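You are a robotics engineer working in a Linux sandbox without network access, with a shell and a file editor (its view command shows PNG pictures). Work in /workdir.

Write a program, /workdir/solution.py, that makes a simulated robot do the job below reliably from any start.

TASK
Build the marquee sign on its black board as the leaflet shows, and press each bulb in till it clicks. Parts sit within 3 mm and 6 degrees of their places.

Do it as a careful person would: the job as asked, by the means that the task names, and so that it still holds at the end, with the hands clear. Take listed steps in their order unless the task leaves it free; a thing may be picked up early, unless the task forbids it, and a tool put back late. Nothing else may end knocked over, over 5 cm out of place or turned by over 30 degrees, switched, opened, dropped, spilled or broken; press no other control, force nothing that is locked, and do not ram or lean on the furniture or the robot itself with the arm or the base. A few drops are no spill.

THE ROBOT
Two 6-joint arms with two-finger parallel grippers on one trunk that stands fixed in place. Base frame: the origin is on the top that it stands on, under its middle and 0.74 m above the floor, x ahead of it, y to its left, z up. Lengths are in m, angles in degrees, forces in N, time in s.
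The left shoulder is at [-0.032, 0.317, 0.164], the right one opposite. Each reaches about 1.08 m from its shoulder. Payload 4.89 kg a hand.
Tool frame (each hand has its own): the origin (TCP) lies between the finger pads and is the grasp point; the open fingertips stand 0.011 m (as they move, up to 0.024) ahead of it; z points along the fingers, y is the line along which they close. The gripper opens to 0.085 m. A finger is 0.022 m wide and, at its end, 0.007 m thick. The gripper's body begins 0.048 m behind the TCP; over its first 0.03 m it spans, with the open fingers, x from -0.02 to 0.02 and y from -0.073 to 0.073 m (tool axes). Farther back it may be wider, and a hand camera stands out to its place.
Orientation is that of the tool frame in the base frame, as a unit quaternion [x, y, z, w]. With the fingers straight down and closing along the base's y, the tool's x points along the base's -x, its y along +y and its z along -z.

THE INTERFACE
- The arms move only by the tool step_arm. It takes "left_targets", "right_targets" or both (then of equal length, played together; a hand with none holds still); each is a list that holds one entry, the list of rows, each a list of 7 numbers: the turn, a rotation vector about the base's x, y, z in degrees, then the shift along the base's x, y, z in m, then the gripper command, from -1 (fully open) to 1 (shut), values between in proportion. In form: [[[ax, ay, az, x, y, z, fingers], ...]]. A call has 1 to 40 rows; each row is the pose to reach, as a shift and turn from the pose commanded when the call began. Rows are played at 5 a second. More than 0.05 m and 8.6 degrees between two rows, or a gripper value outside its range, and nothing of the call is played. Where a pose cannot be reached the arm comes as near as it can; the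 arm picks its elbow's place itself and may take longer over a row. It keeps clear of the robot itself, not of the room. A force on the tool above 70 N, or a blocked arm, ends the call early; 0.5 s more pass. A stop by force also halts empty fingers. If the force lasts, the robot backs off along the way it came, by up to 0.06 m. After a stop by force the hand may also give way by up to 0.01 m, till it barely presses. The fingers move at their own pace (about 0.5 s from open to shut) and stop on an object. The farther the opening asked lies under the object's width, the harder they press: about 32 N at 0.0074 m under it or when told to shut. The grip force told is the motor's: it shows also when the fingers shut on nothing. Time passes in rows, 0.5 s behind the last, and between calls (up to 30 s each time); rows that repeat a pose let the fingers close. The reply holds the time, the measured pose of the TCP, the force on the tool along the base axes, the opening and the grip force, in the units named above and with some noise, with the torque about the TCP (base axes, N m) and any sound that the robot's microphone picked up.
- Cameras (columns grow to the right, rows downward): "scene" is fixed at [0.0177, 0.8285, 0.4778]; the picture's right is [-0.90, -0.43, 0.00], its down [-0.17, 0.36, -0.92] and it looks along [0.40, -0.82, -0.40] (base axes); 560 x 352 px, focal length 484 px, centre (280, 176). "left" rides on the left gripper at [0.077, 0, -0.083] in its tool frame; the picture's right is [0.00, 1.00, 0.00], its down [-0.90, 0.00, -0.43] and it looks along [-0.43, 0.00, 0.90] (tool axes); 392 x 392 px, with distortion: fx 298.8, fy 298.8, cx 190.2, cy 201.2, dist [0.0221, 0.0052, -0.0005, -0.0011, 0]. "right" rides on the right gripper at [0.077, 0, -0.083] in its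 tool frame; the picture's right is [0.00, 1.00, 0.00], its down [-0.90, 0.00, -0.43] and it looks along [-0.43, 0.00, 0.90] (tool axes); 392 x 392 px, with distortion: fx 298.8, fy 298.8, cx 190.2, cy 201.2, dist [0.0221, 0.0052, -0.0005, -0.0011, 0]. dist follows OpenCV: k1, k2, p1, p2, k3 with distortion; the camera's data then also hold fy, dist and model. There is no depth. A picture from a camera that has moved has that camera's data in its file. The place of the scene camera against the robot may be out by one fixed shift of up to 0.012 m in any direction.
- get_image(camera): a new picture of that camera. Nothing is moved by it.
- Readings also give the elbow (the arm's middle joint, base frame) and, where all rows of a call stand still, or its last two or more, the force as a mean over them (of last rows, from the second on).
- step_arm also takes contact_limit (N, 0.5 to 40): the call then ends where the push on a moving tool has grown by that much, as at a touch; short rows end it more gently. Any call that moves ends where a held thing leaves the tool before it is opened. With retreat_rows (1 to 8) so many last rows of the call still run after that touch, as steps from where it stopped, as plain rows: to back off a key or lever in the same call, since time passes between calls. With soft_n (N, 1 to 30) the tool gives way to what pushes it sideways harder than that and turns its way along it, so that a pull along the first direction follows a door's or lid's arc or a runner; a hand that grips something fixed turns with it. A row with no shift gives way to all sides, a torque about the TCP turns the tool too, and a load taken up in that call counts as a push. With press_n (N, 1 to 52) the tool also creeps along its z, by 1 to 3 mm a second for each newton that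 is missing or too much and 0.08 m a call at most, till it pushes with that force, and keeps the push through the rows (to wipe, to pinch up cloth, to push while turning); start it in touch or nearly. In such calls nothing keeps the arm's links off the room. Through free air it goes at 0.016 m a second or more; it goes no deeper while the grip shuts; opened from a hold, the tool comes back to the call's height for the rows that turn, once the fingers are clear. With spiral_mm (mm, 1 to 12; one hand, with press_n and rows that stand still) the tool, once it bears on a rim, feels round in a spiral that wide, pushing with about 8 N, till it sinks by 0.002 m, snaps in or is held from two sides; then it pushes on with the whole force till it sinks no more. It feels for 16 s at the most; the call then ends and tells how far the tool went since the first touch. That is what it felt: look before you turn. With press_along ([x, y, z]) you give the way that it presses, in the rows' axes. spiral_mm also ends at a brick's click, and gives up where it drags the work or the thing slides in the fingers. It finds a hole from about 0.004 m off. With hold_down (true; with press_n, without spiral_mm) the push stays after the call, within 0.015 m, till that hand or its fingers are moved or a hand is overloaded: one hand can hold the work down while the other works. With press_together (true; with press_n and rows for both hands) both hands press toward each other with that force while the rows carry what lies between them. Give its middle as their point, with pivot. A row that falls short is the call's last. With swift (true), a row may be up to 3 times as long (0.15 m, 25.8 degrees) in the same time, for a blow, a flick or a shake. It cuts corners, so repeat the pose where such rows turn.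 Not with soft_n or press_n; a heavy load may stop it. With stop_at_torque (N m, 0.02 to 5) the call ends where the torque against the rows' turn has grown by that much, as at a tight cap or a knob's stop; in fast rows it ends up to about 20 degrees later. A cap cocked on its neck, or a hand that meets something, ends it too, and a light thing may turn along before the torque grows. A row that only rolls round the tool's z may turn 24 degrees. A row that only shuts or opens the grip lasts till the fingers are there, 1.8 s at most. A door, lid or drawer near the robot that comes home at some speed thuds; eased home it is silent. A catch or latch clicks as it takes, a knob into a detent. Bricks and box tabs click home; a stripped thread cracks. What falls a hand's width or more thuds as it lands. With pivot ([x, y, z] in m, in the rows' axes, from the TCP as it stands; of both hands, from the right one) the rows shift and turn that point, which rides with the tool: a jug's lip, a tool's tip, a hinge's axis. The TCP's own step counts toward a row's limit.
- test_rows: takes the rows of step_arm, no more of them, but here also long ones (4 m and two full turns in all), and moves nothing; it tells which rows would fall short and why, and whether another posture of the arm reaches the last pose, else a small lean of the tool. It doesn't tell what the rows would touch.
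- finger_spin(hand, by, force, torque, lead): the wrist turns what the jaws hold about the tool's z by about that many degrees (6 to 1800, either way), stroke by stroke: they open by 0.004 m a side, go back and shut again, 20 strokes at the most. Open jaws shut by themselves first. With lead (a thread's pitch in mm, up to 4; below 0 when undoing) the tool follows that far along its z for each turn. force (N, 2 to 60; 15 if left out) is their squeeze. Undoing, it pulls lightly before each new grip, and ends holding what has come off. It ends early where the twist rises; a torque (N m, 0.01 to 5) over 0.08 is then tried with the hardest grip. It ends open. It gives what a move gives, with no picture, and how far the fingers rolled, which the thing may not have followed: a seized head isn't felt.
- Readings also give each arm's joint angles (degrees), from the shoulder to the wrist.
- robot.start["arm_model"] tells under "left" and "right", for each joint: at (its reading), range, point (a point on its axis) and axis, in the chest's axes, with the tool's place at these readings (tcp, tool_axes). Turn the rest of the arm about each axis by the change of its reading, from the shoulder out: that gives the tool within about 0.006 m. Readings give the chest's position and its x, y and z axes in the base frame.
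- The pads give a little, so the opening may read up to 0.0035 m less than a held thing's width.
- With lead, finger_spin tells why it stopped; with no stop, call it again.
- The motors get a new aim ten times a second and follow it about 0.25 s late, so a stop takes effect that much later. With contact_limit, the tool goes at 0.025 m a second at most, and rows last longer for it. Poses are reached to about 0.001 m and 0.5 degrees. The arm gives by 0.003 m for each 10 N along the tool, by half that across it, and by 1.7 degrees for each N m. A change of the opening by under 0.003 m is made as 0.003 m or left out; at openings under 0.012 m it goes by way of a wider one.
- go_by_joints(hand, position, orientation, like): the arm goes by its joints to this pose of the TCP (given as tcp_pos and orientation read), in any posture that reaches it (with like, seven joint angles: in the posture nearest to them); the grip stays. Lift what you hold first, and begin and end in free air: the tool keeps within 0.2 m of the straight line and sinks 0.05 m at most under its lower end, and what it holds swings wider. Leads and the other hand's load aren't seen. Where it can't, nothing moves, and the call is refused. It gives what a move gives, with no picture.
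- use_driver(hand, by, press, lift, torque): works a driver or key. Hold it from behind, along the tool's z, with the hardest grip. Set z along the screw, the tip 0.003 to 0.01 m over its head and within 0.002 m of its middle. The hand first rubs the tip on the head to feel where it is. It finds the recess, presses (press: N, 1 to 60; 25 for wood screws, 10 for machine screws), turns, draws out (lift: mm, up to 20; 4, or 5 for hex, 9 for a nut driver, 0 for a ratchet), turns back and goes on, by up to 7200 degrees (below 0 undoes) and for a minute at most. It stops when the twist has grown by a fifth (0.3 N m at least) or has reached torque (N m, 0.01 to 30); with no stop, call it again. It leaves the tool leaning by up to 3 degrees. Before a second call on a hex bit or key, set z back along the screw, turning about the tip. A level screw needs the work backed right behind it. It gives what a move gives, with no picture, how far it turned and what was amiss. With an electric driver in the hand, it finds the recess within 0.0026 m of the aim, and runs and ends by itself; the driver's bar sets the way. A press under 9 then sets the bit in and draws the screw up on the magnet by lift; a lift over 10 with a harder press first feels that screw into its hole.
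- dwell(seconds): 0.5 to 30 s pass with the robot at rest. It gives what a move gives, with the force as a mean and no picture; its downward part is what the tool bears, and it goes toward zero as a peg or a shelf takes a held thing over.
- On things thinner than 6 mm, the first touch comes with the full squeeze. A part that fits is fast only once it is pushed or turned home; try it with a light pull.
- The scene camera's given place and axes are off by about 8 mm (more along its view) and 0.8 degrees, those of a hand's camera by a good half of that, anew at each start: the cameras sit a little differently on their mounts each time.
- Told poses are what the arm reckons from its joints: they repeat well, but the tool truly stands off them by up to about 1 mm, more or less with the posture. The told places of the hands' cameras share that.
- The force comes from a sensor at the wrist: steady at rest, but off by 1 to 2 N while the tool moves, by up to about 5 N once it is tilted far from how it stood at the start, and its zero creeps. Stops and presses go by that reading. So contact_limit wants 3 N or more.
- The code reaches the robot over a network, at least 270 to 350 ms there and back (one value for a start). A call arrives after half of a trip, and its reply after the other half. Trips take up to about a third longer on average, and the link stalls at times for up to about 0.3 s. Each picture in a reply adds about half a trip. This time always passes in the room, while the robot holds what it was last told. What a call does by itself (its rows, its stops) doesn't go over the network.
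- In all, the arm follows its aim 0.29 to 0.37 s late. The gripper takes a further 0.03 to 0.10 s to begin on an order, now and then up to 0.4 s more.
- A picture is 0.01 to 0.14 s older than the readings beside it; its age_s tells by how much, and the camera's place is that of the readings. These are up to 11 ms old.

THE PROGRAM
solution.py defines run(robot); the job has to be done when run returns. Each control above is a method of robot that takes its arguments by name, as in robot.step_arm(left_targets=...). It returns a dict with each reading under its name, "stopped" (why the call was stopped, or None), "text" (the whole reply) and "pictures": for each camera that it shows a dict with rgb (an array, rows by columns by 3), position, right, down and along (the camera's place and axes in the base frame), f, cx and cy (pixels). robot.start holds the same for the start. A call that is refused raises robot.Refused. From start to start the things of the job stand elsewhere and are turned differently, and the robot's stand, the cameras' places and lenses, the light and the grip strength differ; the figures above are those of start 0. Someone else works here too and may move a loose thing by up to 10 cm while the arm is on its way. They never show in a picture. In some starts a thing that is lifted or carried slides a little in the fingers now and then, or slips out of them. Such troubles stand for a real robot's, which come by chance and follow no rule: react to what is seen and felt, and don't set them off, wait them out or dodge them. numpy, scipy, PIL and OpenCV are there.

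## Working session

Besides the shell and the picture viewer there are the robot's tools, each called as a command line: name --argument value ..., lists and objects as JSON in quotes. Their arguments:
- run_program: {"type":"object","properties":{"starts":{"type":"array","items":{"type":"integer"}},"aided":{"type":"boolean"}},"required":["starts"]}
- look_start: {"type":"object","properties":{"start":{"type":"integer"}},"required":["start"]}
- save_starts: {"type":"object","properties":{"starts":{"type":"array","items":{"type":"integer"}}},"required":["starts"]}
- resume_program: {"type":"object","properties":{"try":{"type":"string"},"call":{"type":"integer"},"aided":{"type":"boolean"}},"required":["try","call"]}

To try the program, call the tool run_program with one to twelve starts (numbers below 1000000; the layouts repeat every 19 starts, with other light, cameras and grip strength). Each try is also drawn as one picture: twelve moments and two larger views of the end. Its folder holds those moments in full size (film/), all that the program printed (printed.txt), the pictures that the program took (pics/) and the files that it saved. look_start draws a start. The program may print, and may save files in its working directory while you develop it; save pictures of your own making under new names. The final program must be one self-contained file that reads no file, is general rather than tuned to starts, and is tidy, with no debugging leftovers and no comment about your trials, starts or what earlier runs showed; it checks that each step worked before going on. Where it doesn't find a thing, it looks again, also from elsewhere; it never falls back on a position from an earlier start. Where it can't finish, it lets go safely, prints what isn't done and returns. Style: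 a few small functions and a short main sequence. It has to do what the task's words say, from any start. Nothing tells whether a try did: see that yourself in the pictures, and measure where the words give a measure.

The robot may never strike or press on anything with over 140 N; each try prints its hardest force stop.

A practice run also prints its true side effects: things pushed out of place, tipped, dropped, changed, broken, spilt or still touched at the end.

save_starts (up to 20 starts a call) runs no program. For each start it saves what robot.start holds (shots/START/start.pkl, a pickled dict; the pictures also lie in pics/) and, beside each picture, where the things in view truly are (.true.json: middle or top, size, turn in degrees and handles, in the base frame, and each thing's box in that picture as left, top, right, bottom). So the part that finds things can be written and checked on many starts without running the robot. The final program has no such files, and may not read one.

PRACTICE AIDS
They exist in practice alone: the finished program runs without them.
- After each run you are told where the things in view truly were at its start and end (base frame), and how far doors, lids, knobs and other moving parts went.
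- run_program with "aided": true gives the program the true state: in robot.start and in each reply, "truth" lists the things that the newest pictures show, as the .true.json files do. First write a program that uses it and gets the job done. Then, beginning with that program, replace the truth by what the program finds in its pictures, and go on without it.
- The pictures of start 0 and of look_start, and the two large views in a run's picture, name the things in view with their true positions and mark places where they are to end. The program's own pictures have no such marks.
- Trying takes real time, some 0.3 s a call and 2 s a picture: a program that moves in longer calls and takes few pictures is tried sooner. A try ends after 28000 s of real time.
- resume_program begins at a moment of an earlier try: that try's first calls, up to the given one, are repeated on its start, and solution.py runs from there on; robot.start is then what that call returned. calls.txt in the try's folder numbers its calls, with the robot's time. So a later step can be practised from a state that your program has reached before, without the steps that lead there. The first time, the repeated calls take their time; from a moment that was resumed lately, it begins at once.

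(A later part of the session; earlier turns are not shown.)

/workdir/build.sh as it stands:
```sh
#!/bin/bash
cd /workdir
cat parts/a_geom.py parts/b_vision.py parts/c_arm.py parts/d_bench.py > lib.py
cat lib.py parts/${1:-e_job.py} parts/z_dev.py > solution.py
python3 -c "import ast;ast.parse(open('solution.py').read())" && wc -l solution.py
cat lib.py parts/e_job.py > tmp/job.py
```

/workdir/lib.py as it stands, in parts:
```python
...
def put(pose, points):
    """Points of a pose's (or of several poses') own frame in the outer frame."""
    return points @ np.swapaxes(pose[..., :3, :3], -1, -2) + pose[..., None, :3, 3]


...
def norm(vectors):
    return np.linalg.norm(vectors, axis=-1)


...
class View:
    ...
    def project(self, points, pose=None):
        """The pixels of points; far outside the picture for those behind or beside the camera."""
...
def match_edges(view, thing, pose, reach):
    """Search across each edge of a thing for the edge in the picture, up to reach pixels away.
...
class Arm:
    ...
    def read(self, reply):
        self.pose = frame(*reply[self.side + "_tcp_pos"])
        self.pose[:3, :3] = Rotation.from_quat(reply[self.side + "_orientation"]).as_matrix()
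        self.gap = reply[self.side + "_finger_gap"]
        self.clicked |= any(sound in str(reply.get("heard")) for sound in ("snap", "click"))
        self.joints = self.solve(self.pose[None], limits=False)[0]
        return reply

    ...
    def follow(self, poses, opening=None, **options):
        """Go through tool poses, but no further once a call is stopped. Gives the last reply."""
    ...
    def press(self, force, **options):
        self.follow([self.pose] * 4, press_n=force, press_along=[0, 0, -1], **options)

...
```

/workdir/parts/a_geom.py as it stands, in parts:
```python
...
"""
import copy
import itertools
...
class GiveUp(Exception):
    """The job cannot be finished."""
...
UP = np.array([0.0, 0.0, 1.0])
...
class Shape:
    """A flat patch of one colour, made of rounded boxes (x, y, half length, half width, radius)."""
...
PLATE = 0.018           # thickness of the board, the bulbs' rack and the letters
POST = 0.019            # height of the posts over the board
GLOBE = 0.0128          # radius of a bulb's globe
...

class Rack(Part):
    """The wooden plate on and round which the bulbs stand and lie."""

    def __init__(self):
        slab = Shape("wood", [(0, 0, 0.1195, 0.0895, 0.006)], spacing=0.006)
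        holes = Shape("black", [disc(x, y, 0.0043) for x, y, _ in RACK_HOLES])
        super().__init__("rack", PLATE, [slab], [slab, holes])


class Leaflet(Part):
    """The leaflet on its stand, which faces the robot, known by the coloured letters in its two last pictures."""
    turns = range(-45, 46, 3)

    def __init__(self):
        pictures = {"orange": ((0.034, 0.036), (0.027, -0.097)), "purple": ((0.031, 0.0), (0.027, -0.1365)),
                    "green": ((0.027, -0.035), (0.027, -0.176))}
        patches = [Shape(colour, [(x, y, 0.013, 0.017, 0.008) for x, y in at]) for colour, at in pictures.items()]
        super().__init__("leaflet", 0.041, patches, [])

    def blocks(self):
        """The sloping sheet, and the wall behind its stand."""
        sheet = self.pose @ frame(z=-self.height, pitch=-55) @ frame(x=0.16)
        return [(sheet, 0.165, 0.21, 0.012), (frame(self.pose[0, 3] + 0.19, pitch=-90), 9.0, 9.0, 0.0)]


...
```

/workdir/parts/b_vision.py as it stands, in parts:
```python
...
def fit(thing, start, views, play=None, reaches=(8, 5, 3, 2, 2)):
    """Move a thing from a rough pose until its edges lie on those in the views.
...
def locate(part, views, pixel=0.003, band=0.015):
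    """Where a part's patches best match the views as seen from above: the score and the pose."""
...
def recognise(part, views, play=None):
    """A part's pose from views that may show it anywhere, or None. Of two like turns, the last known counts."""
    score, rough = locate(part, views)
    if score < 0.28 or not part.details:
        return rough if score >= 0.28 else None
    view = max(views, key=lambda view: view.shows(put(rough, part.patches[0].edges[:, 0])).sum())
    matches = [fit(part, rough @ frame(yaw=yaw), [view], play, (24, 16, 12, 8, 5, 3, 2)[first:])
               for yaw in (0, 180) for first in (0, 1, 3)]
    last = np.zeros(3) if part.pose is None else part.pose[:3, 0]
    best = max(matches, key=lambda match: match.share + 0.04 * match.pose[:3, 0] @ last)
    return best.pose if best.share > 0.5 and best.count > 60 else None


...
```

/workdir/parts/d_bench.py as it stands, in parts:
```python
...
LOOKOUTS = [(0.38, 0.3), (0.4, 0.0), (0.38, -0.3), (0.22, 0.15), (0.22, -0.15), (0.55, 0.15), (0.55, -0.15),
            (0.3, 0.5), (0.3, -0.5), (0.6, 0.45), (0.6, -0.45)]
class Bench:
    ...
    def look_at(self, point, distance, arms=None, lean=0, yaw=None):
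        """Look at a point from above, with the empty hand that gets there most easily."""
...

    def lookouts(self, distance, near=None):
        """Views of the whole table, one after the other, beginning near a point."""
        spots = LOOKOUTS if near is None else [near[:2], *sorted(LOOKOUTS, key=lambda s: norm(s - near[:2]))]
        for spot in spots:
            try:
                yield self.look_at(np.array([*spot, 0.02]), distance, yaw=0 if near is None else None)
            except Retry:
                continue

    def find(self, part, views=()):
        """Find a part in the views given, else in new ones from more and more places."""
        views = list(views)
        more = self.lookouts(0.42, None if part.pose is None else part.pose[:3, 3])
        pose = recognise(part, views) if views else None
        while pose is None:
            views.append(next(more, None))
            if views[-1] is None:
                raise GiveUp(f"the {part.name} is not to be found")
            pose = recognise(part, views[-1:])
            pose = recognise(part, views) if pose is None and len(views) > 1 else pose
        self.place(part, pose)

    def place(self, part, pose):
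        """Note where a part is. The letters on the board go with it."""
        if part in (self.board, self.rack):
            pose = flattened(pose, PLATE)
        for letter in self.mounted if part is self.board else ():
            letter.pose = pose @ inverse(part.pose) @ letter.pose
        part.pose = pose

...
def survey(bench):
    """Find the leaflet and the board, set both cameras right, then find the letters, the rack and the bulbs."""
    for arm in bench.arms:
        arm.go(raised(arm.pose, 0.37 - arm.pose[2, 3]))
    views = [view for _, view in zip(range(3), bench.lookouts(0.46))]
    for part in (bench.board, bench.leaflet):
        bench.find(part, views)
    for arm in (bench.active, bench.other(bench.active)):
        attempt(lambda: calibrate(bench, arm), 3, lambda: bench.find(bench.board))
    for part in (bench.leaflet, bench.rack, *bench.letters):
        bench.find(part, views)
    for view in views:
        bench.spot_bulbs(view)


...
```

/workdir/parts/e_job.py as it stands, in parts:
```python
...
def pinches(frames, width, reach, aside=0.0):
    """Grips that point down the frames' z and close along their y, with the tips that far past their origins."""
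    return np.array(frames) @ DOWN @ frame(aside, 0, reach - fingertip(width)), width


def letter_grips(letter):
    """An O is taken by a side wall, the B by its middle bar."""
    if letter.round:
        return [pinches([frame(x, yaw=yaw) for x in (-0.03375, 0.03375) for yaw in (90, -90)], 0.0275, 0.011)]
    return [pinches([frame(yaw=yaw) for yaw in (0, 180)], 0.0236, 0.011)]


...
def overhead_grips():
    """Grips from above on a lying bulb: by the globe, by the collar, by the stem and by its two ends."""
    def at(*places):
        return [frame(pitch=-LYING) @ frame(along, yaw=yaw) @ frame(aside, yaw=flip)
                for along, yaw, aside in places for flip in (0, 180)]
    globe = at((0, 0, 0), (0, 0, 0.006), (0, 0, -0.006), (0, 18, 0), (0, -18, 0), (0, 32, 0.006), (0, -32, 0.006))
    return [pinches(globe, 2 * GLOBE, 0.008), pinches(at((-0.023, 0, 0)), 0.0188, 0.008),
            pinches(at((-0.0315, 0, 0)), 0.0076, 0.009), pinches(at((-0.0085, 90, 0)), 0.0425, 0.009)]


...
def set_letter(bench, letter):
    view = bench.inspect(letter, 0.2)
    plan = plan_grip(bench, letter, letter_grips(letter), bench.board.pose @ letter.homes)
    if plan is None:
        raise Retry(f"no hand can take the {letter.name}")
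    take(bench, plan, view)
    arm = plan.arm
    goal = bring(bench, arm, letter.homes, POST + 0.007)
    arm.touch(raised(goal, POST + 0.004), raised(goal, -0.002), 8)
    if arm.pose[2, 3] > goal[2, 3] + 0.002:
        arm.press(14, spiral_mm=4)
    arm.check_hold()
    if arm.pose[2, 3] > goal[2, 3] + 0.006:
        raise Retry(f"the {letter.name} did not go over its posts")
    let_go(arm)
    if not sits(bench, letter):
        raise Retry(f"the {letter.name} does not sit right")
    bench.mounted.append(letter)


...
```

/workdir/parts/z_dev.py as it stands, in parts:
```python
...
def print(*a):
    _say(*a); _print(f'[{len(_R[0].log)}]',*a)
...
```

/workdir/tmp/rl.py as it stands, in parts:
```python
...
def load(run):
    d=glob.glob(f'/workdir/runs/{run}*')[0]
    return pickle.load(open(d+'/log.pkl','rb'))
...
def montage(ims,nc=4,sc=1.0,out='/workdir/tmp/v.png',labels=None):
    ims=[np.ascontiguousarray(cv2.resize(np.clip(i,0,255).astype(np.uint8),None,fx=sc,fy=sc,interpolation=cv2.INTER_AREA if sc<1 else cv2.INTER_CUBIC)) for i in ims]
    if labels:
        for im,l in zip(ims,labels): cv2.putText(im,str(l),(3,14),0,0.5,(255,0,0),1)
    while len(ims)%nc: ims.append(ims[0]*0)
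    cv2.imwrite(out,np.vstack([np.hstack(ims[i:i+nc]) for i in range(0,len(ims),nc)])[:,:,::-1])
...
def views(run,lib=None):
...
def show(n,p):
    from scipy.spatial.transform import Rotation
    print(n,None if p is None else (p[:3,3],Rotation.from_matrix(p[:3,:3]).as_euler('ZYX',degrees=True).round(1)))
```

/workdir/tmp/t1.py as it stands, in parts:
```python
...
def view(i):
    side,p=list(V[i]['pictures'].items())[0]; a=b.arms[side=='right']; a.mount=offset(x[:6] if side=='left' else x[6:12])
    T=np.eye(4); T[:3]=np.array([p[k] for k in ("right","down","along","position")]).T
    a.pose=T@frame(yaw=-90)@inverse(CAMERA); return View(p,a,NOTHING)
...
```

View /workdir/tmp/v.png

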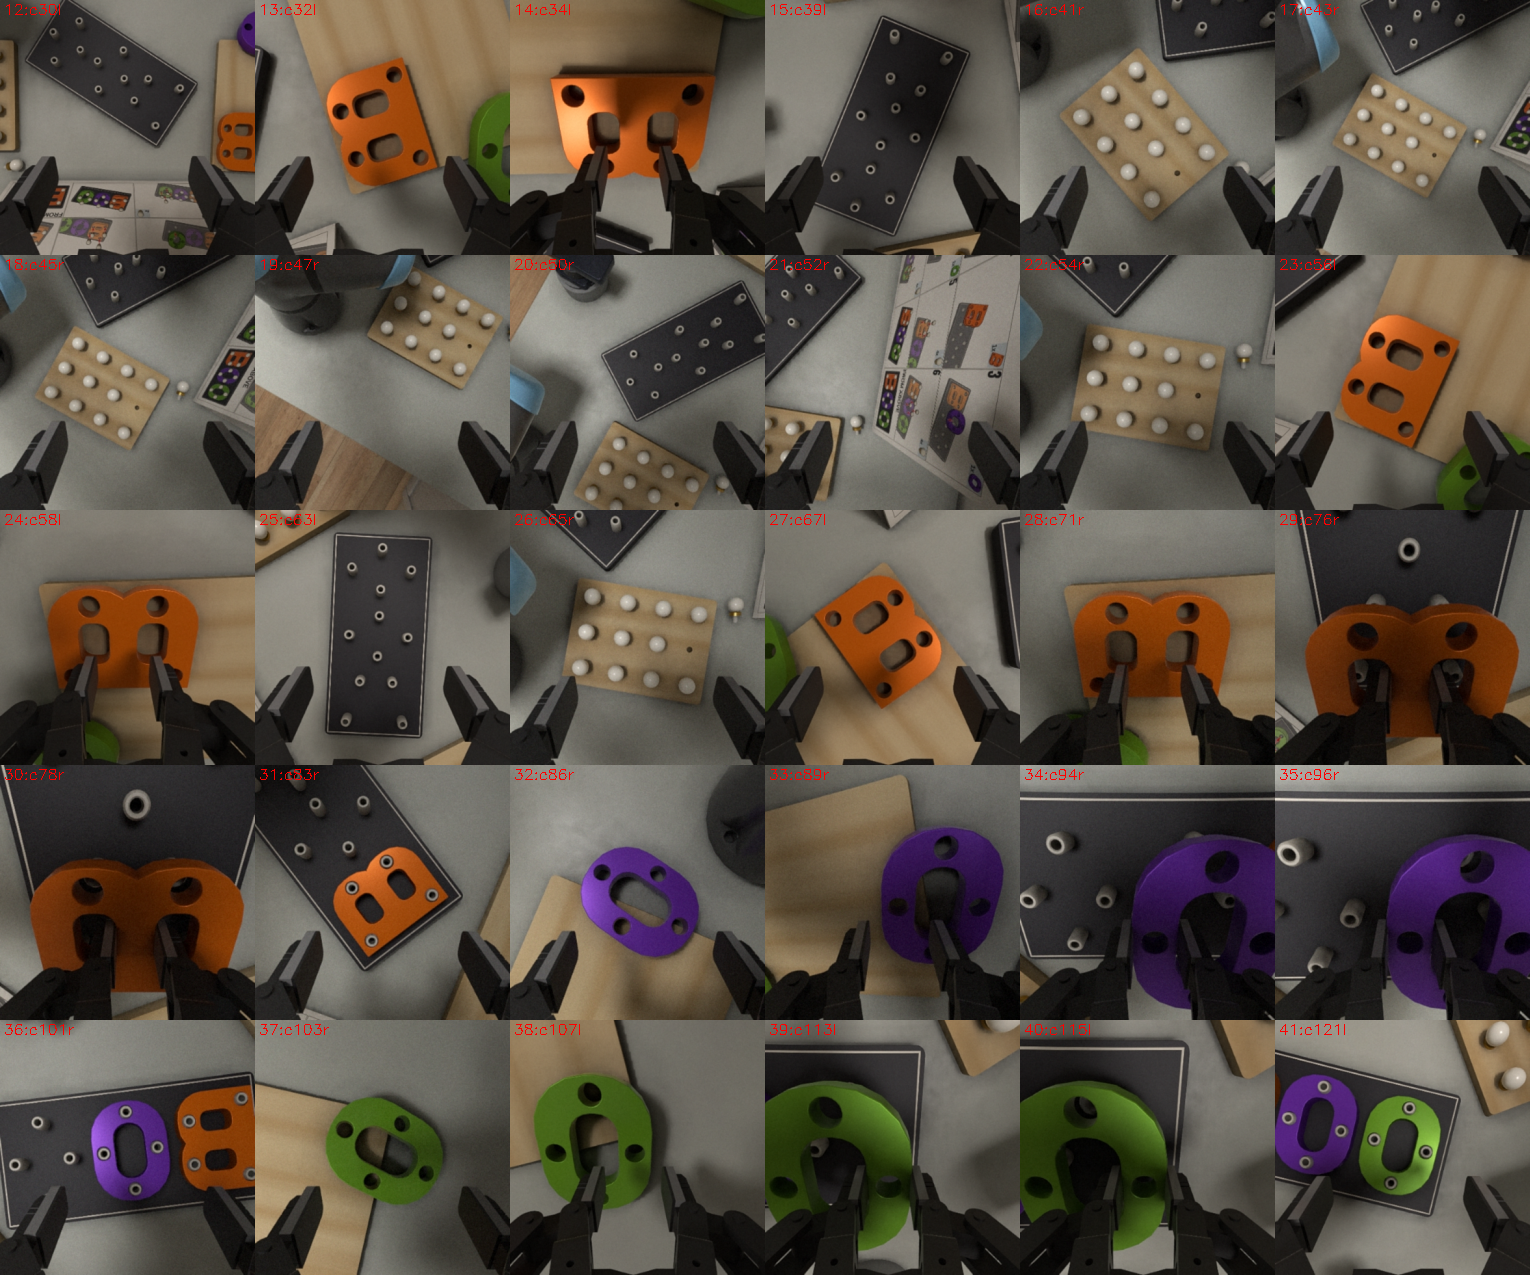

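```bash
cd /workdir/tmp && cat > calls.py <<'EOF'
from rl import *
st,log=load(sys.argv[1])
for i in range(int(sys.argv[2]),min(int(sys.argv[3]),len(log))):
    n,kw,rep=log[i]
    if n=='get_image':
        print(i,'pic',kw['camera'], [(t['name'][8:14],t['centre'],t['yaw'],t['tilt']) for t in (rep.get('truth') or []) if len(sys.argv)>4 and sys.argv[4] in t['name']]); continue
    s='left' if 'left_targets' in kw else 'right'; rows=kw.get(s+'_targets',[[[0]*7]])[0]
    print(i,s,len(rows),np.round(rows[-1],4),{k:v for k,v in kw.items() if 'targets' not in k},'->',rep['time'],rep[s+'_tcp_pos'],'F',rep[s+'_contact_force'],'M',rep[s+'_moment'],'gap',rep[s+'_finger_gap'],rep[s+'_grip_force'],rep.get('stopped') or '',rep.get('heard') or '')
EOF
python3 calls.py 007 33 40 letter; python3 calls.py 007 57 63 letter; python3 calls.py 007 70 82 letter;  python3 calls.py 007 111 122 board
```

```text
33 left 15 [-21.7971 -14.5157 -71.225   -0.0313   0.0098  -0.0372   0.1624] {} -> 108.0 [0.4289, 0.2513, 0.0872] F [-0.1, -0.3, 0.4] M [0.03, -0.01, 0.01] gap 0.0356 0.0  
34 pic left [('letter', [0.43, 0.253, 0.021], -92.0, 0), ('letter', [0.2, 0.309, 0.019], -15.0, 12), ('letter', [0.505, 0.388, 0.021], 72.0, 11)]
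35 left 18 [-0.4788  0.5534  0.4311  0.0003  0.0017 -0.0449  0.1624] {'contact_limit': 5} -> 113.1 [0.4294, 0.2533, 0.0424] F [-0.6, -0.5, 1.3] M [0.06, -0.09, 0.03] gap 0.0356 0.0  
36 left 4 [0. 0. 0. 0. 0. 0. 1.] {} -> 115.1 [0.4296, 0.2533, 0.0426] F [-0.2, -0.3, 1.9] M [0.08, -0.19, 0.01] gap 0.0248 32.1  
37 left 2 [0.   0.   0.   0.   0.   0.03 1.  ] {} -> 116.5 [0.4293, 0.2533, 0.0724] F [-0.6, -0.7, -0.3] M [0.11, -0.09, -0.01] gap 0.0 25.7 stopped in row 2 (left hand): the held thing left the tool; the commanded pose is now the measured one 
38 left 14 [24.9348 -3.0887 -7.6989 -0.1569 -0.3152  0.1675 -1.    ] {} -> 121.0 [0.2726, -0.0621, 0.2401] F [-0.9, -1.6, 1.4] M [0.13, -0.07, -0.04] gap 0.0852 0.0  
39 pic left [('letter', [0.427, 0.249, 0.021], -94.0, 0), ('letter', [0.2, 0.309, 0.019], -15.0, 12), ('letter', [0.505, 0.388, 0.021], 72.0, 11)]
57 left 14 [ 21.9079 -16.1738  64.5678  -0.0335  -0.0163  -0.0342   0.1624] {} -> 169.2 [0.4271, 0.2478, 0.0877] F [0.1, -0.5, -0.2] M [0.07, 0.01, 0.01] gap 0.036 0.0  
58 pic left [('letter', [0.427, 0.249, 0.021], -94.0, 0), ('letter', [0.2, 0.309, 0.019], -15.0, 12), ('letter', [0.505, 0.388, 0.021], 72.0, 11)]
59 left 18 [-0.1177 -0.2846 -0.0897 -0.0002  0.0014 -0.0455  0.1624] {'contact_limit': 5} -> 174.3 [0.427, 0.2495, 0.0418] F [-0.5, -0.7, 0.8] M [0.1, -0.07, 0.03] gap 0.036 0.2  
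60 left 4 [0. 0. 0. 0. 0. 0. 1.] {} -> 176.3 [0.427, 0.2495, 0.0419] F [-0.2, -0.4, 0.2] M [0.05, -0.07, 0.02] gap 0.0248 31.8  
61 left 2 [0.   0.   0.   0.   0.   0.03 1.  ] {} -> 177.9 [0.4265, 0.2494, 0.0721] F [-0.4, -0.2, -0.5] M [0.03, -0.07, 0.01] gap 0.0 24.7 stopped in row 2 (left hand): the held thing left the tool; the commanded pose is now the measured one 
62 left 12 [-24.812    7.6545 -25.6015  -0.1311  -0.2489   0.1678  -1.    ] {} -> 182.1 [0.2951, 0.0005, 0.2396] F [0.5, -0.4, -0.7] M [-0.01, 0.05, 0.01] gap 0.0852 0.0  
70 right 5 [ 0.1272 -2.6801 15.6703 -0.0563  0.0851 -0.0398  0.1624] {} -> 205.1 [0.4275, 0.2531, 0.0862] F [0.1, -0.3, 0.1] M [0.04, 0.0, 0.01] gap 0.0356 0.0  
71 pic right [('letter', [0.428, 0.253, 0.021], -95.0, 0), ('letter', [0.2, 0.309, 0.019], -15.0, 12), ('letter', [0.505, 0.388, 0.021], 72.0, 11)]
72 right 18 [ 0.9428  0.1435  0.3049  0.     -0.0001 -0.0448  0.1624] {'contact_limit': 5} -> 210.2 [0.4278, 0.2526, 0.0422] F [0.4, -0.2, 0.4] M [0.03, 0.06, 0.01] gap 0.0356 0.0  
73 right 4 [0. 0. 0. 0. 0. 0. 1.] {} -> 212.1 [0.4278, 0.2526, 0.0424] F [-0.6, -0.9, 1.4] M [-0.05, 0.08, 0.02] gap 0.0248 31.5  
74 right 2 [0.   0.   0.   0.   0.   0.03 1.  ] {} -> 213.5 [0.4271, 0.253, 0.072] F [0.4, -0.2, -1.8] M [0.01, 0.06, 0.0] gap 0.0248 32.0  
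75 right 9 [ -0.8123   0.2966 -27.5958  -0.0893  -0.1896   0.0338   1.    ] {} -> 216.4 [0.3384, 0.0634, 0.1056] F [0.0, 0.2, -0.6] M [-0.02, 0.0, 0.0] gap 0.0248 31.8  
76 pic right [('letter', [0.338, 0.063, 0.084], -122.0, 1), ('letter', [0.2, 0.309, 0.019], -15.0, 12), ('letter', [0.505, 0.388, 0.021], 72.0, 11)]
77 right 12 [ 0.6058 -0.5709 -0.5685  0.0004 -0.0004 -0.031   1.    ] {'contact_limit': 6} -> 220.3 [0.3385, 0.0629, 0.0746] F [-0.2, 0.0, -0.8] M [0.0, -0.02, 0.02] gap 0.0248 31.7  
78 pic right [('letter', [0.338, 0.063, 0.053], -123.0, 0), ('letter', [0.2, 0.309, 0.019], -15.0, 12), ('letter', [0.505, 0.388, 0.021], 72.0, 11)]
79 right 13 [-0.1997 -0.0293 -0.1268  0.0002  0.0005 -0.028   1.    ] {'contact_limit': 8} -> 224.5 [0.339, 0.0635, 0.0473] F [0.5, -0.2, 0.1] M [0.07, 0.05, 0.01] gap 0.0248 31.7  
80 right 4 [0.     0.     0.     0.     0.     0.     0.1812] {} -> 226.5 [0.3387, 0.0634, 0.0469] F [0.1, -0.5, 0.1] M [0.07, 0.02, 0.03] gap 0.0348 0.0  
81 right 2 [ 0.      0.      0.     -0.0003 -0.0004  0.035   0.1812] {} -> 227.9 [0.3379, 0.0631, 0.0819] F [0.1, 0.2, -0.6] M [-0.03, 0.0, 0.0] gap 0.0348 0.1  
111 left 25 [ -13.9568   -0.663  -150.2214   -0.1688   -0.4769    0.0429    1.    ] {} -> 316.1 [0.3494, -0.0579, 0.1096] F [0.5, -0.9, 0.9] M [0.11, 0.08, 0.01] gap 0.0288 31.6  
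112 left 9 [ -2.2362  -0.6166 -44.0146  -0.1478  -0.0928  -0.0053   1.    ] {} -> 318.9 [0.2015, -0.1501, 0.1053] F [-1.4, -0.5, 0.2] M [0.08, -0.2, 0.02] gap 0.0288 31.6  
113 pic left [('board', [0.279, -0.029, 0.019], -123.0, 0)]
114 left 13 [ 0.4603  0.9153 -0.0218 -0.0002  0.0003 -0.0326  1.    ] {'contact_limit': 6} -> 323.0 [0.2017, -0.1499, 0.0724] F [-0.6, -0.5, 0.7] M [0.06, -0.07, 0.03] gap 0.0288 32.0  
115 pic left [('board', [0.279, -0.029, 0.019], -123.0, 0)]
116 left 13 [-0.01    0.0513  0.106  -0.0002  0.     -0.0278  1.    ] {'contact_limit': 8} -> 325.7 [0.2016, -0.1494, 0.0624] F [-0.7, 0.1, -0.1] M [0.15, 0.01, 0.02] gap 0.0288 31.5 stopped in row 7 (left hand): the force on the tool changed by as much as was asked; the commanded pose now lies on the row's line, as far along as the tool got 
117 left 5 [0. 0. 0. 0. 0. 0. 1.] {'press_n': 14, 'press_along': [0, 0, -1], 'spiral_mm': 4} -> 342.2 [0.1973, -0.1401, 0.0427] F [-7.8, -7.2, 10.1] M [0.03, 0.12, 0.09] gap 0.0288 31.7  
118 left 4 [0.     0.     0.     0.     0.     0.     0.0871] {} -> 344.6 [0.1973, -0.1402, 0.0427] F [0.3, -1.2, 1.2] M [0.18, 0.04, 0.02] gap 0.0388 0.1  
119 left 2 [0.     0.     0.     0.0003 0.0001 0.035  0.0871] {} -> 346.0 [0.1993, -0.1374, 0.0734] F [0.2, -2.0, 0.3] M [0.29, 0.02, 0.01] gap 0.0388 0.1  
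120 left 8 [-11.653  -23.5791  13.9084  -0.0154   0.0369   0.0904  -1.    ] {} -> 348.9 [0.1844, -0.1005, 0.1641] F [-0.3, -2.3, -0.2] M [0.31, -0.04, 0.11] gap 0.0852 0.0  
121 pic left [('board', [0.277, -0.023, 0.019], -124.0, 0)]
```

```bash
cd /workdir/tmp && cat >> rl.py <<'EOF'
def fits(run,b=None):
    F=pickle.load(open(glob.glob(f'/workdir/runs/{run}*')[0]+'/fits.pkl','rb'))
    for f in F:
        if f[1]=='cal' and b: b.arms[f[2]=='right'].mount=f[3]
    return [f for f in F if f[1]!='cal']
def overlay(view,items,sc=3,gain=None):
    import lib as L
    im=view.rgb*(gain or 170/view.light); im=cv2.resize(np.clip(im,0,255).astype(np.uint8),None,fx=sc,fy=sc,interpolation=cv2.INTER_CUBIC)
    for thing,pose in items:
        pts,nor,pix,plain=L.match_edges(view,thing,pose,2); pr=view.project(L.put(pose,pts)) if len(pts) else []
        for q,f,w in zip(pr,pix,plain):
            ok=w>0.5 and np.linalg.norm(q-f)<0.9
            cv2.circle(im,tuple(np.round(((q+0.5)*sc-0.5)*16).astype(int)),24,(0,255,255) if ok else (255,0,0),-1,cv2.LINE_AA,4)
    return im
EOF
cat > t4.py <<'EOF'
from rl import *
from lib import *
b,V=views('007'); F=fits('007',b); byc={v.call:v for v in V}
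T={t.name:t for t in (b.board,b.rack,*b.letters)}
ims=[]
for c in (71,78,107,115):
    ims.append(overlay(byc[c],[(T[f[2]],f[4]) for f in F if f[0]==c+1],2))
montage(ims,2)
EOF
python3 t4.py
```

```text
(no output)
```

View /workdir/tmp/v.png

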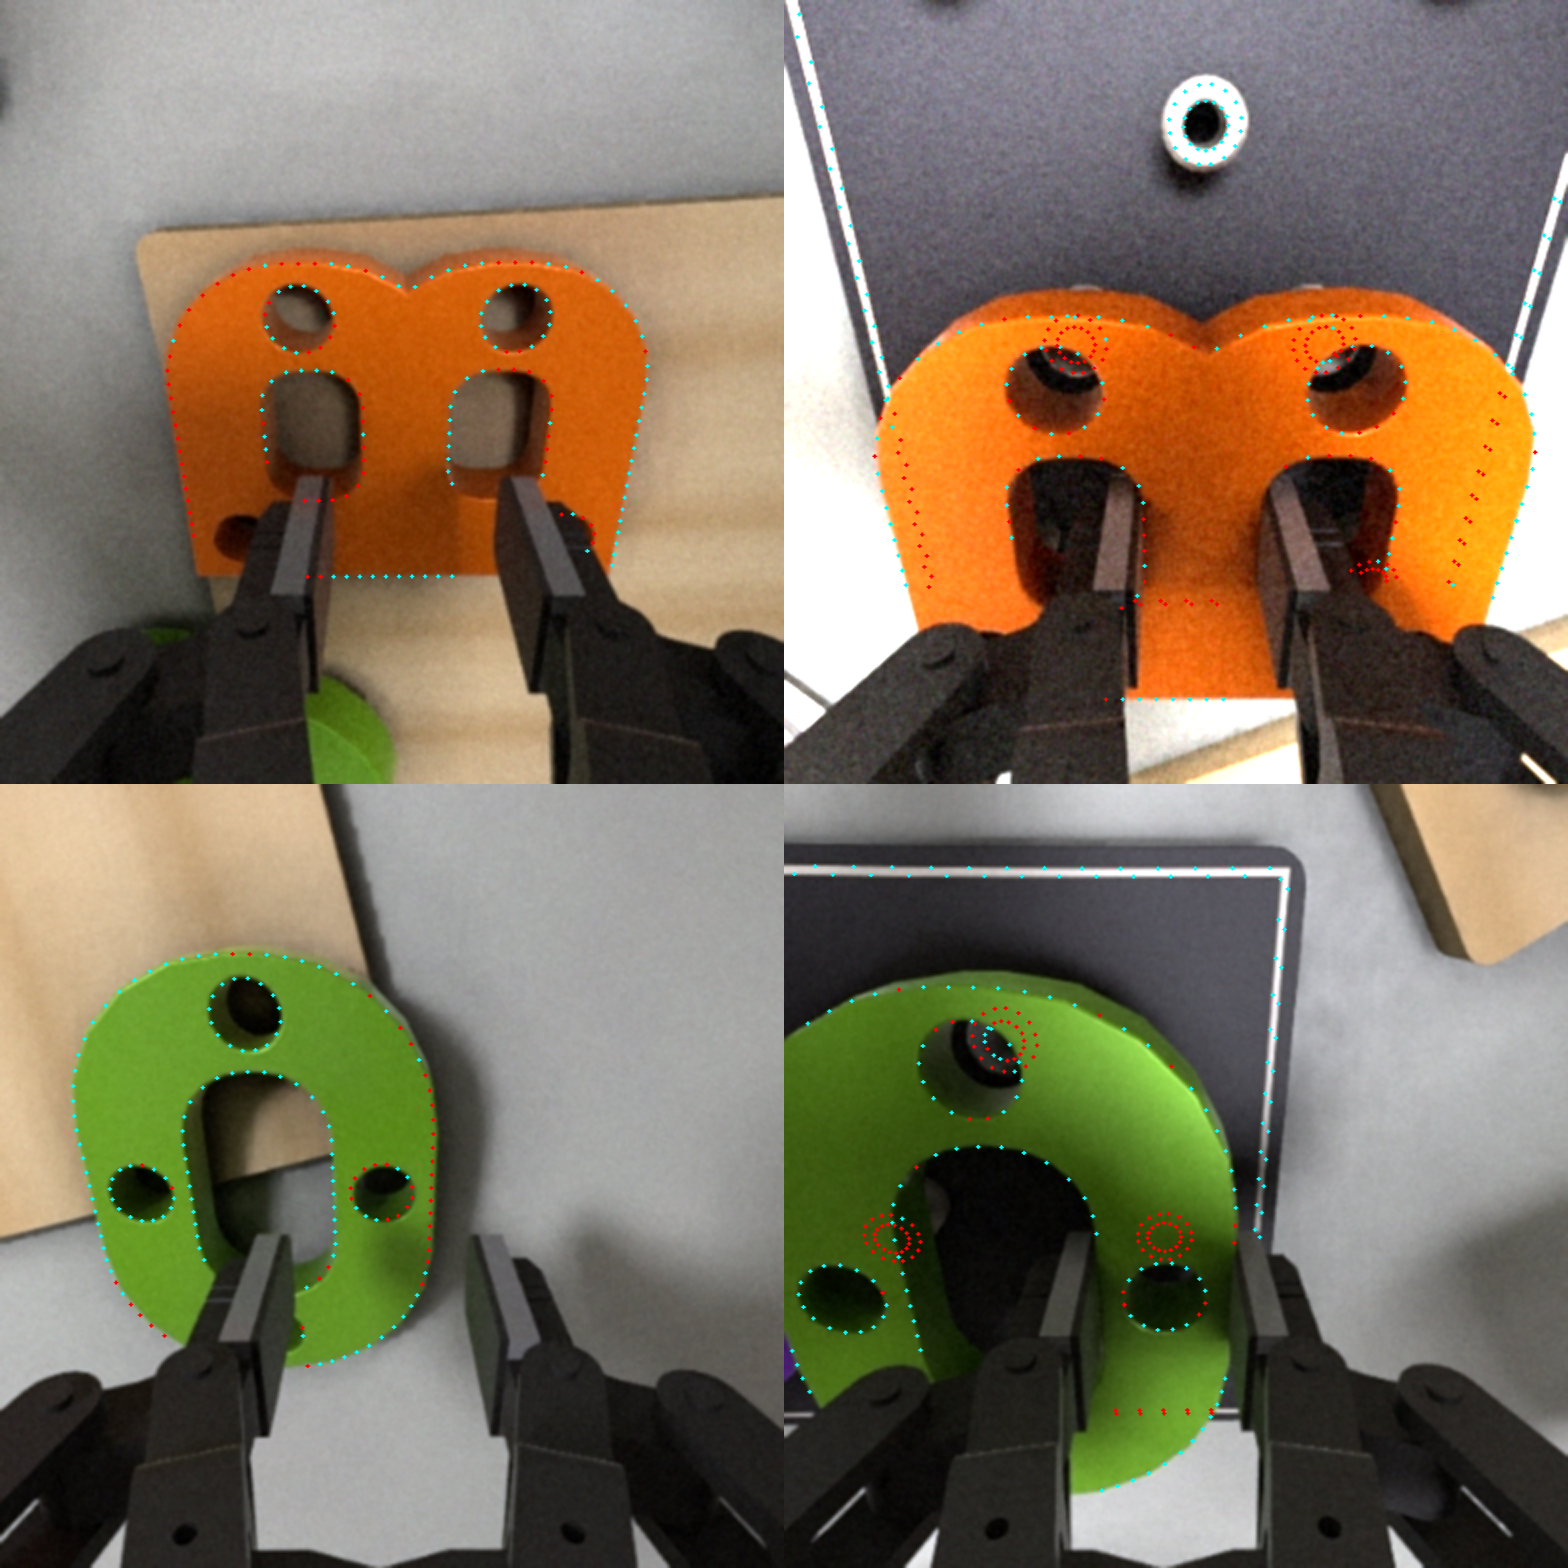

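```bash
cd /workdir && python3 - <<'EOF'
p='parts/a_geom.py'; s=open(p).read()
a=s.index('class Rack'); b=s.index('class Leaflet')
s=s[:a]+'''class Rack(Part):
    """The wooden plate in and round which the bulbs stand and lie."""

    def __init__(self):
        slab = Shape("wood", [(0, 0, 0.1195, 0.0895, 0.006)])
        super().__init__("rack", PLATE, [slab], [slab])

    def edges(self, eye):
        """Its outline: at the foot of the sides that face the eye, else at their top."""
        edges = self.details[0].edges
        facing = np.cross(eye - edges[:, 0], edges[:, 1] - edges[:, 0])[:, 2] > 0
        return [(edges - PLATE * UP * facing[:, None, None], "wood")]


'''+s[b:]
open(p,'w').write(s)

p='parts/b_vision.py'; s=open(p).read()
s=s.replace('''    return best.pose if best.share > 0.5 and best.count > 60 else None
''','''    return best.pose if best.share * best.count > 0.55 * sum(len(edges) for edges, _ in part.edges(UP)) else None
''')
open(p,'w').write(s)

p='parts/d_bench.py'; s=open(p).read()
a=s.index('    def find('); b=s.index('    def place(')
s=s[:a]+'''    def find(self, part, views=()):
        """Find a part in the views given, else from more and more places. What may be it gets a look of its own."""
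        more = self.lookouts(0.42, None if part.pose is None else part.pose[:3, 3])
        for views in itertools.chain([views] if views else [], ([view] for view in more)):
            pose = recognise(part, views)
            if pose is None:
                score, rough = locate(part, views)
                closer = self.views_of([rough[:2, 3]] if score > 0.15 else [], 0.36)
                pose = next((recognise(part, [view]) for view in closer), None)
            if pose is not None:
                return self.place(part, pose)
        raise GiveUp(f"the {part.name} is not to be found")

'''+s[b:]
a=s.index('    def lookouts('); b=s.index('    def find(')
s=s[:a]+'''    def views_of(self, spots, distance, yaw=None):
        """One after the other, views of those spots of the table that can be looked at."""
        for spot in spots:
            with contextlib.suppress(Retry):
                yield self.look_at(np.array([*spot, 0.02]), distance, yaw=yaw)

    def lookouts(self, distance, near=None):
        """Views of the whole table, beginning near a point."""
        if near is None:
            return self.views_of(LOOKOUTS, distance, yaw=0)
        return self.views_of([near[:2], *sorted(LOOKOUTS, key=lambda spot: norm(spot - near[:2]))], distance)

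'''+s[b:]
s=s.replace("views = [view for _, view in zip(range(3), bench.lookouts(0.46))]","views = list(itertools.islice(bench.lookouts(0.46), 3))")
open(p,'w').write(s)

p='parts/e_job.py'; s=open(p).read()
s=s.replace("], 0.0275, 0.011)]","], 0.029, 0.011)]").replace("], 0.0236, 0.011)]","], 0.025, 0.011)]")
s=s.replace('''    if arm.pose[2, 3] > goal[2, 3] + 0.002:
        arm.press(14, spiral_mm=4)
''','''    if arm.pose[2, 3] > goal[2, 3] + 0.001:
        arm.press(12, soft_n=3)
    if arm.pose[2, 3] > goal[2, 3] + POST - 0.003:
        arm.press(12, spiral_mm=4)
''')
s=s.replace('''    return [pinches(globe, 2 * GLOBE, 0.008), pinches(at((-0.023, 0, 0)), 0.0188, 0.008),
            pinches(at((-0.0315, 0, 0)), 0.0076, 0.009), pinches(at((-0.0085, 90, 0)), 0.0425, 0.009)]''','''    ends = at((-0.0085, 90, 0), (-0.0085, 90, 0.006), (-0.0085, 90, -0.006))
    return [pinches(globe, 2 * GLOBE, 0.008), pinches(at((-0.023, 0, 0)), 0.0188, 0.008),
            pinches(at((-0.0315, 0, 0)), 0.0076, 0.009), pinches(ends, 0.0425, 0.009)]''')
open(p,'w').write(s)
p='parts/c_arm.py'; s=open(p).read()
s=s.replace("self.follow([self.pose] * 4, press_n","self.follow([self.pose] * 12, press_n")
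open(p,'w').write(s)
EOF
sed -i 's/^import copy$/import contextlib\nimport copy/' parts/a_geom.py; ./build.sh; cd tmp; cat > t5.py <<'EOF'
from rl import *
from lib import *
b,V=views('007'); F=fits('007',b)
ims=[]
for i in (0,1,2,16,17,19,20,22,42,43):
    s,r=locate(b.rack,[V[i]]); m=fit(b.rack,r,[V[i]],None,(16,12,8,5,3,2)); p=recognise(b.rack,[V[i]]); print(i,round(s,2),round(m.share,2),m.count,p is not None,end=''); show('',m.pose)
    ims.append(overlay(V[i],[(b.rack,m.pose)],1))
montage(ims,4)
EOF
python3 t5.py;  python3 plan19.py 5 10
```

```text
1188 solution.py
0 0.52 0.33 205 False (array([0.4077, 0.3201, 0.018 ]), array([87.3, -0. ,  0. ]))
1 0.38 0.99 81 False (array([ 0.3317, -0.3305,  0.0183]), array([0.6, 0. , 0. ]))
2 0.88 0.99 205 True (array([ 0.3326, -0.3322,  0.0193]), array([ 0.6,  0. , -0. ]))
16 0.87 1.0 203 True (array([ 0.3324, -0.3325,  0.0196]), array([0.5, 0. , 0. ]))
17 0.88 1.0 205 True (array([ 0.3318, -0.3324,  0.0196]), array([ 0.5, -0. ,  0. ]))
19 0.68 0.96 187 True (array([ 0.3321, -0.3321,  0.0183]), array([ 0.5, -0. , -0. ]))
20 0.55 0.96 136 True (array([ 0.3319, -0.3334,  0.0182]), array([ 0.5, -0. ,  0. ]))
22 0.8 0.98 198 True (array([ 0.3323, -0.3324,  0.0197]), array([ 0.5,  0. , -0. ]))
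42 0.42 0.51 90 False (array([ 0.3349, -0.3352,  0.0183]), array([ 3.4, -0. ,  0. ]))
43 0.42 0.96 96 False (array([ 0.3335, -0.3317,  0.019 ]), array([ 0.5, -0. , -0. ]))
5 10 Ll5.9 Lr4.9 Ll5.9 Ul5.4 Ul5.4 Ul5.4 Ul5.4 Ul5.4 Sl4.6 Sl4.1 O42l5.2 O42l5.5 STUCK [array([ 0.4845, -0.2635])] 7
10 10 Ll5.9 Lr4.9 Ll5.9 Ul5.4 Ul5.4 Ul5.4 Ul5.4 Ul5.4 Sr4.4 O26r5.5 STUCK [array([ 0.4872, -0.1677]), array([ 0.2919, -0.1294]), array([ 0.3605, -0.1233])] 12
```

View /workdir/tmp/v.png

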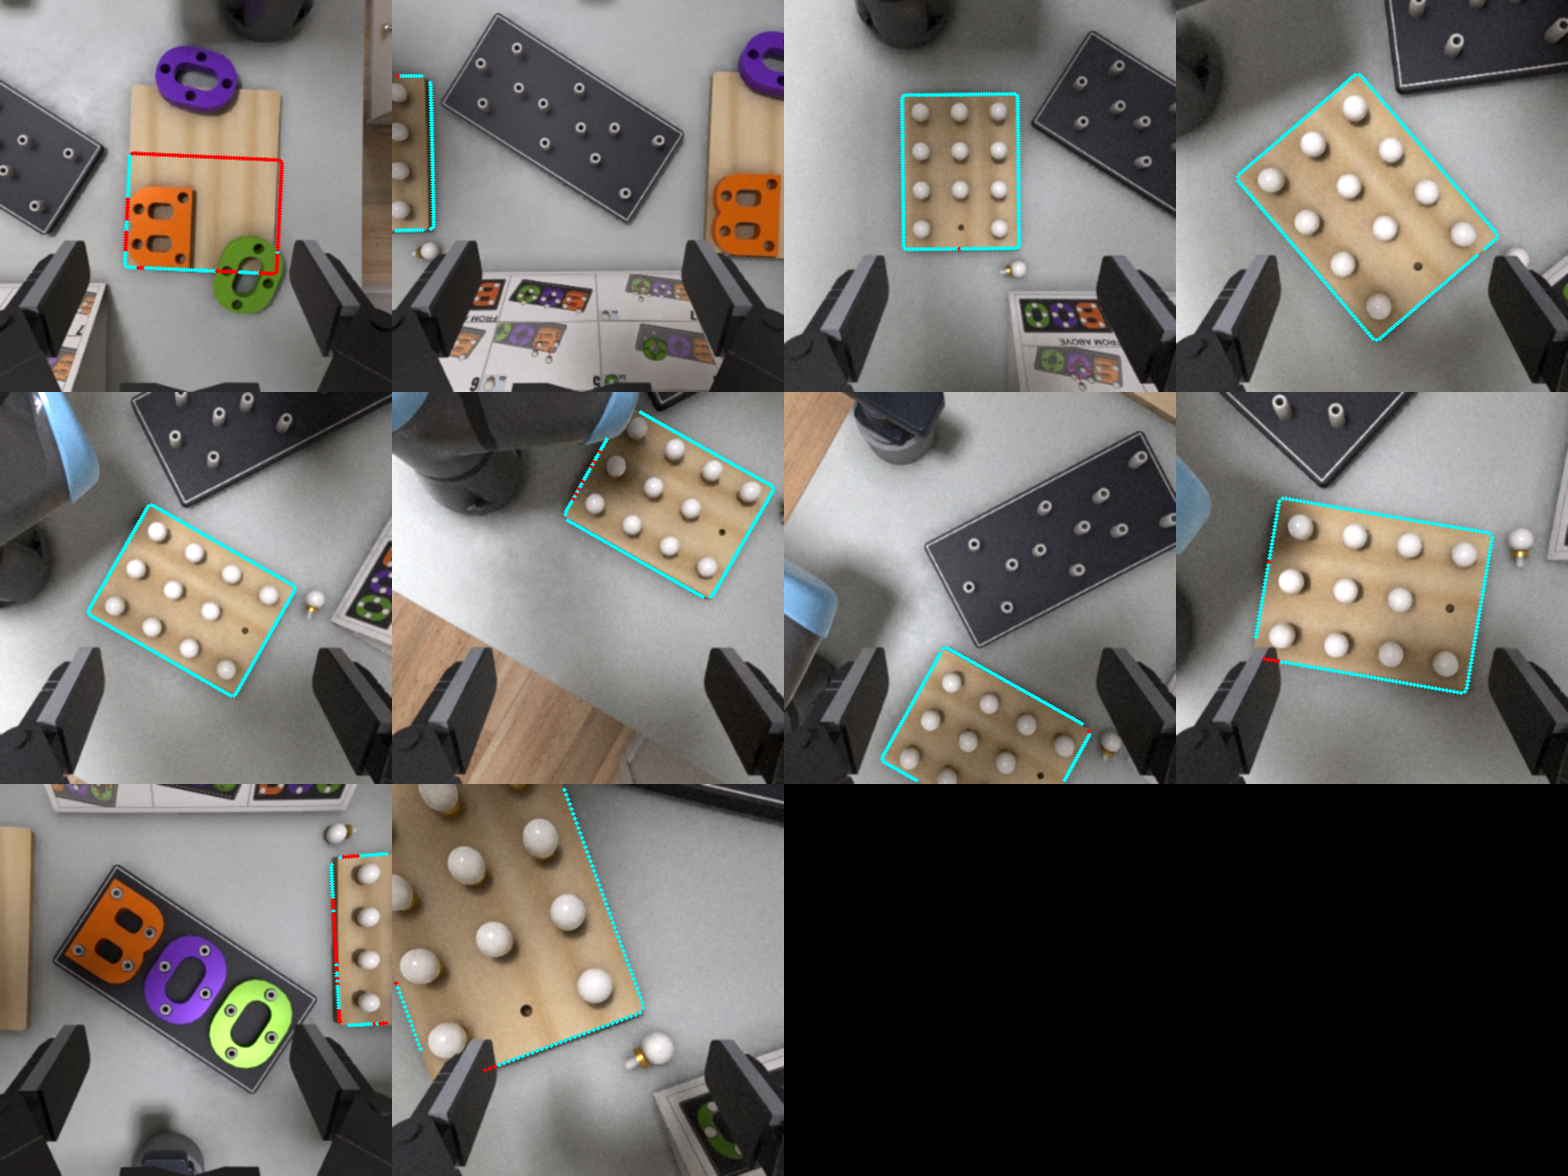

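```bash
cd /workdir && sed -i 's/(0, 0, 0.1195, 0.0895, 0.006)/(0, 0, 0.12, 0.09, 0.006)/' parts/a_geom.py && ./build.sh
```

```text
1188 solution.py
```

run_program --starts '[0,11]' --aided true

```text
start 0: the program ran to its end; ended at 314 s after 110 calls; force stops 0; side effects: marquee bulb2 is still touched; picture: runs/008_start0/film.png
truly, at the start (base frame, m): marquee board middle [0.279, -0.029, 0.019], turned -123.0 degrees; marquee letter middle [0.43, 0.253, 0.021], turned -92.0 degrees; marquee letter middle [0.2, 0.309, 0.019], turned -15.0 degrees; marquee letter middle [0.505, 0.388, 0.021], turned 72.0 degrees; globe bulb middle [0.245, -0.274, 0.027], turned -89.0 degrees; globe bulb middle [0.246, -0.332, 0.027], turned -89.0 degrees; globe bulb middle [0.246, -0.39, 0.027], turned -89.0 degrees; globe bulb middle [0.303, -0.273, 0.027], turned -89.0 degrees; globe bulb middle [0.304, -0.331, 0.027], turned -89.0 degrees; globe bulb middle [0.304, -0.389, 0.027], turned -89.0 degrees; globe bulb middle [0.361, -0.273, 0.027], turned -89.0 degrees; globe bulb middle [0.362, -0.331, 0.027], turned -89.0 degrees; globe bulb middle [0.362, -0.389, 0.027], turned -89.0 degrees; globe bulb middle [0.419, -0.272, 0.027], turned -89.0 degrees; globe bulb middle [0.487, -0.249, 0.011], turned -167.0 degrees; globe bulb middle [0.42, -0.388, 0.027], turned -89.0 degrees
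truly, at the end (base frame, m): marquee board middle [0.279, -0.029, 0.019], turned -123.0 degrees; marquee letter middle [0.339, 0.064, 0.026], turned -123.0 degrees; marquee letter middle [0.279, -0.029, 0.026], turned -123.0 degrees; marquee letter middle [0.219, -0.122, 0.026], turned 57.0 degrees; globe bulb middle [0.245, -0.274, 0.027], turned -89.0 degrees; globe bulb middle [0.318, 0.117, 0.09], turned -9.0 degrees; globe bulb middle [0.396, 0.066, 0.046], turned -22.0 degrees; globe bulb middle [0.303, -0.273, 0.027], turned -89.0 degrees; globe bulb middle [0.487, -0.249, 0.011], turned -167.0 degrees; marquee parts board middle [0.355, 0.319, 0.006], turned -92.0 degrees; marquee leaflet middle [0.618, -0.046, 0.133], turned -90.0 degrees
[108] Trying again: the bulb did not click
[109] Not done: 0 letters and 11 bulbs, because there is no room to put the bulb.
[109] The right hand stays where it is: there is no room to put the bulb
cpu 32 calls 110 pics 34

start 11: the program ran to its end; ended at 586 s after 218 calls; force stops 0; side effects: marquee bulb10 is still touched; picture: runs/008_start11/film.png
truly, at the start (base frame, m): marquee board middle [0.35, 0.02, 0.019], turned -90.0 degrees; marquee letter middle [0.426, 0.275, 0.021], turned -91.0 degrees; marquee letter middle [0.221, 0.348, 0.021], turned 8.0 degrees; marquee letter middle [0.402, 0.427, 0.021], turned -139.0 degrees; globe bulb middle [0.236, -0.142, 0.011], turned -66.0 degrees; globe bulb middle [0.264, -0.284, 0.027], turned -90.0 degrees; globe bulb middle [0.264, -0.342, 0.027], turned -90.0 degrees; globe bulb middle [0.322, -0.226, 0.027], turned -90.0 degrees; globe bulb middle [0.322, -0.284, 0.027], turned -90.0 degrees; globe bulb middle [0.322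, -0.342, 0.027], turned -90.0 degrees; globe bulb middle [0.275, -0.176, 0.011], turned 84.0 degrees; globe bulb middle [0.513, -0.249, 0.011], turned 157.0 degrees; globe bulb middle [0.302, -0.415, 0.011], turned -139.0 degrees; globe bulb middle [0.46, -0.147, 0.011], turned 76.0 degrees; globe bulb middle [0.236, -0.184, 0.011], turned -89.0 degrees; globe bulb middle [0.438, -0.342, 0.027], turned -90.0 degrees
truly, at the end (base frame, m): marquee board middle [0.35, 0.02, 0.019], turned -90.0 degrees; marquee letter middle [0.35, 0.13, 0.026], turned -90.0 degrees; marquee letter middle [0.35, 0.02, 0.026], turned -90.0 degrees; marquee letter middle [0.35, -0.09, 0.026], turned 90.0 degrees; globe bulb middle [0.236, -0.142, 0.011], turned -66.0 degrees; globe bulb middle [0.397, 0.164, 0.046], turned -32.0 degrees; globe bulb middle [0.398, 0.02, 0.046], turned -93.0 degrees; globe bulb middle [0.323, 0.097, 0.046], turned -31.0 degrees; globe bulb middle [0.377, 0.097, 0.046], turned -30.0 degrees; globe bulb middle [0.303, 0.164, 0.046], turned -17.0 degrees; globe bulb middle [0.275, -0.176, 0.011], turned 84.0 degrees; globe bulb middle [0.513, -0.249, 0.011], turned 157.0 degrees; globe bulb middle [0.302, -0.415, 0.011], turned -139.0 degrees; globe bulb middle [0.298, 0.017, 0.094], turned 106.0 degrees; globe bulb middle [0.235, -0.184, 0.011], turned -89.0 degrees; globe bulb middle [0.35, 0.054, 0.046], turned -27.0 degrees
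[85] Trying again: there is no free way
[186] Trying again: the fingers met something on the way to the bulb
[216] Trying again: the bulb did not click
[217] Not done: 0 letters and 6 bulbs, because there is no room to put the bulb.
[217] The right hand stays where it is: there is no room to put the bulb
cpu 63 calls 218 pics 66
```

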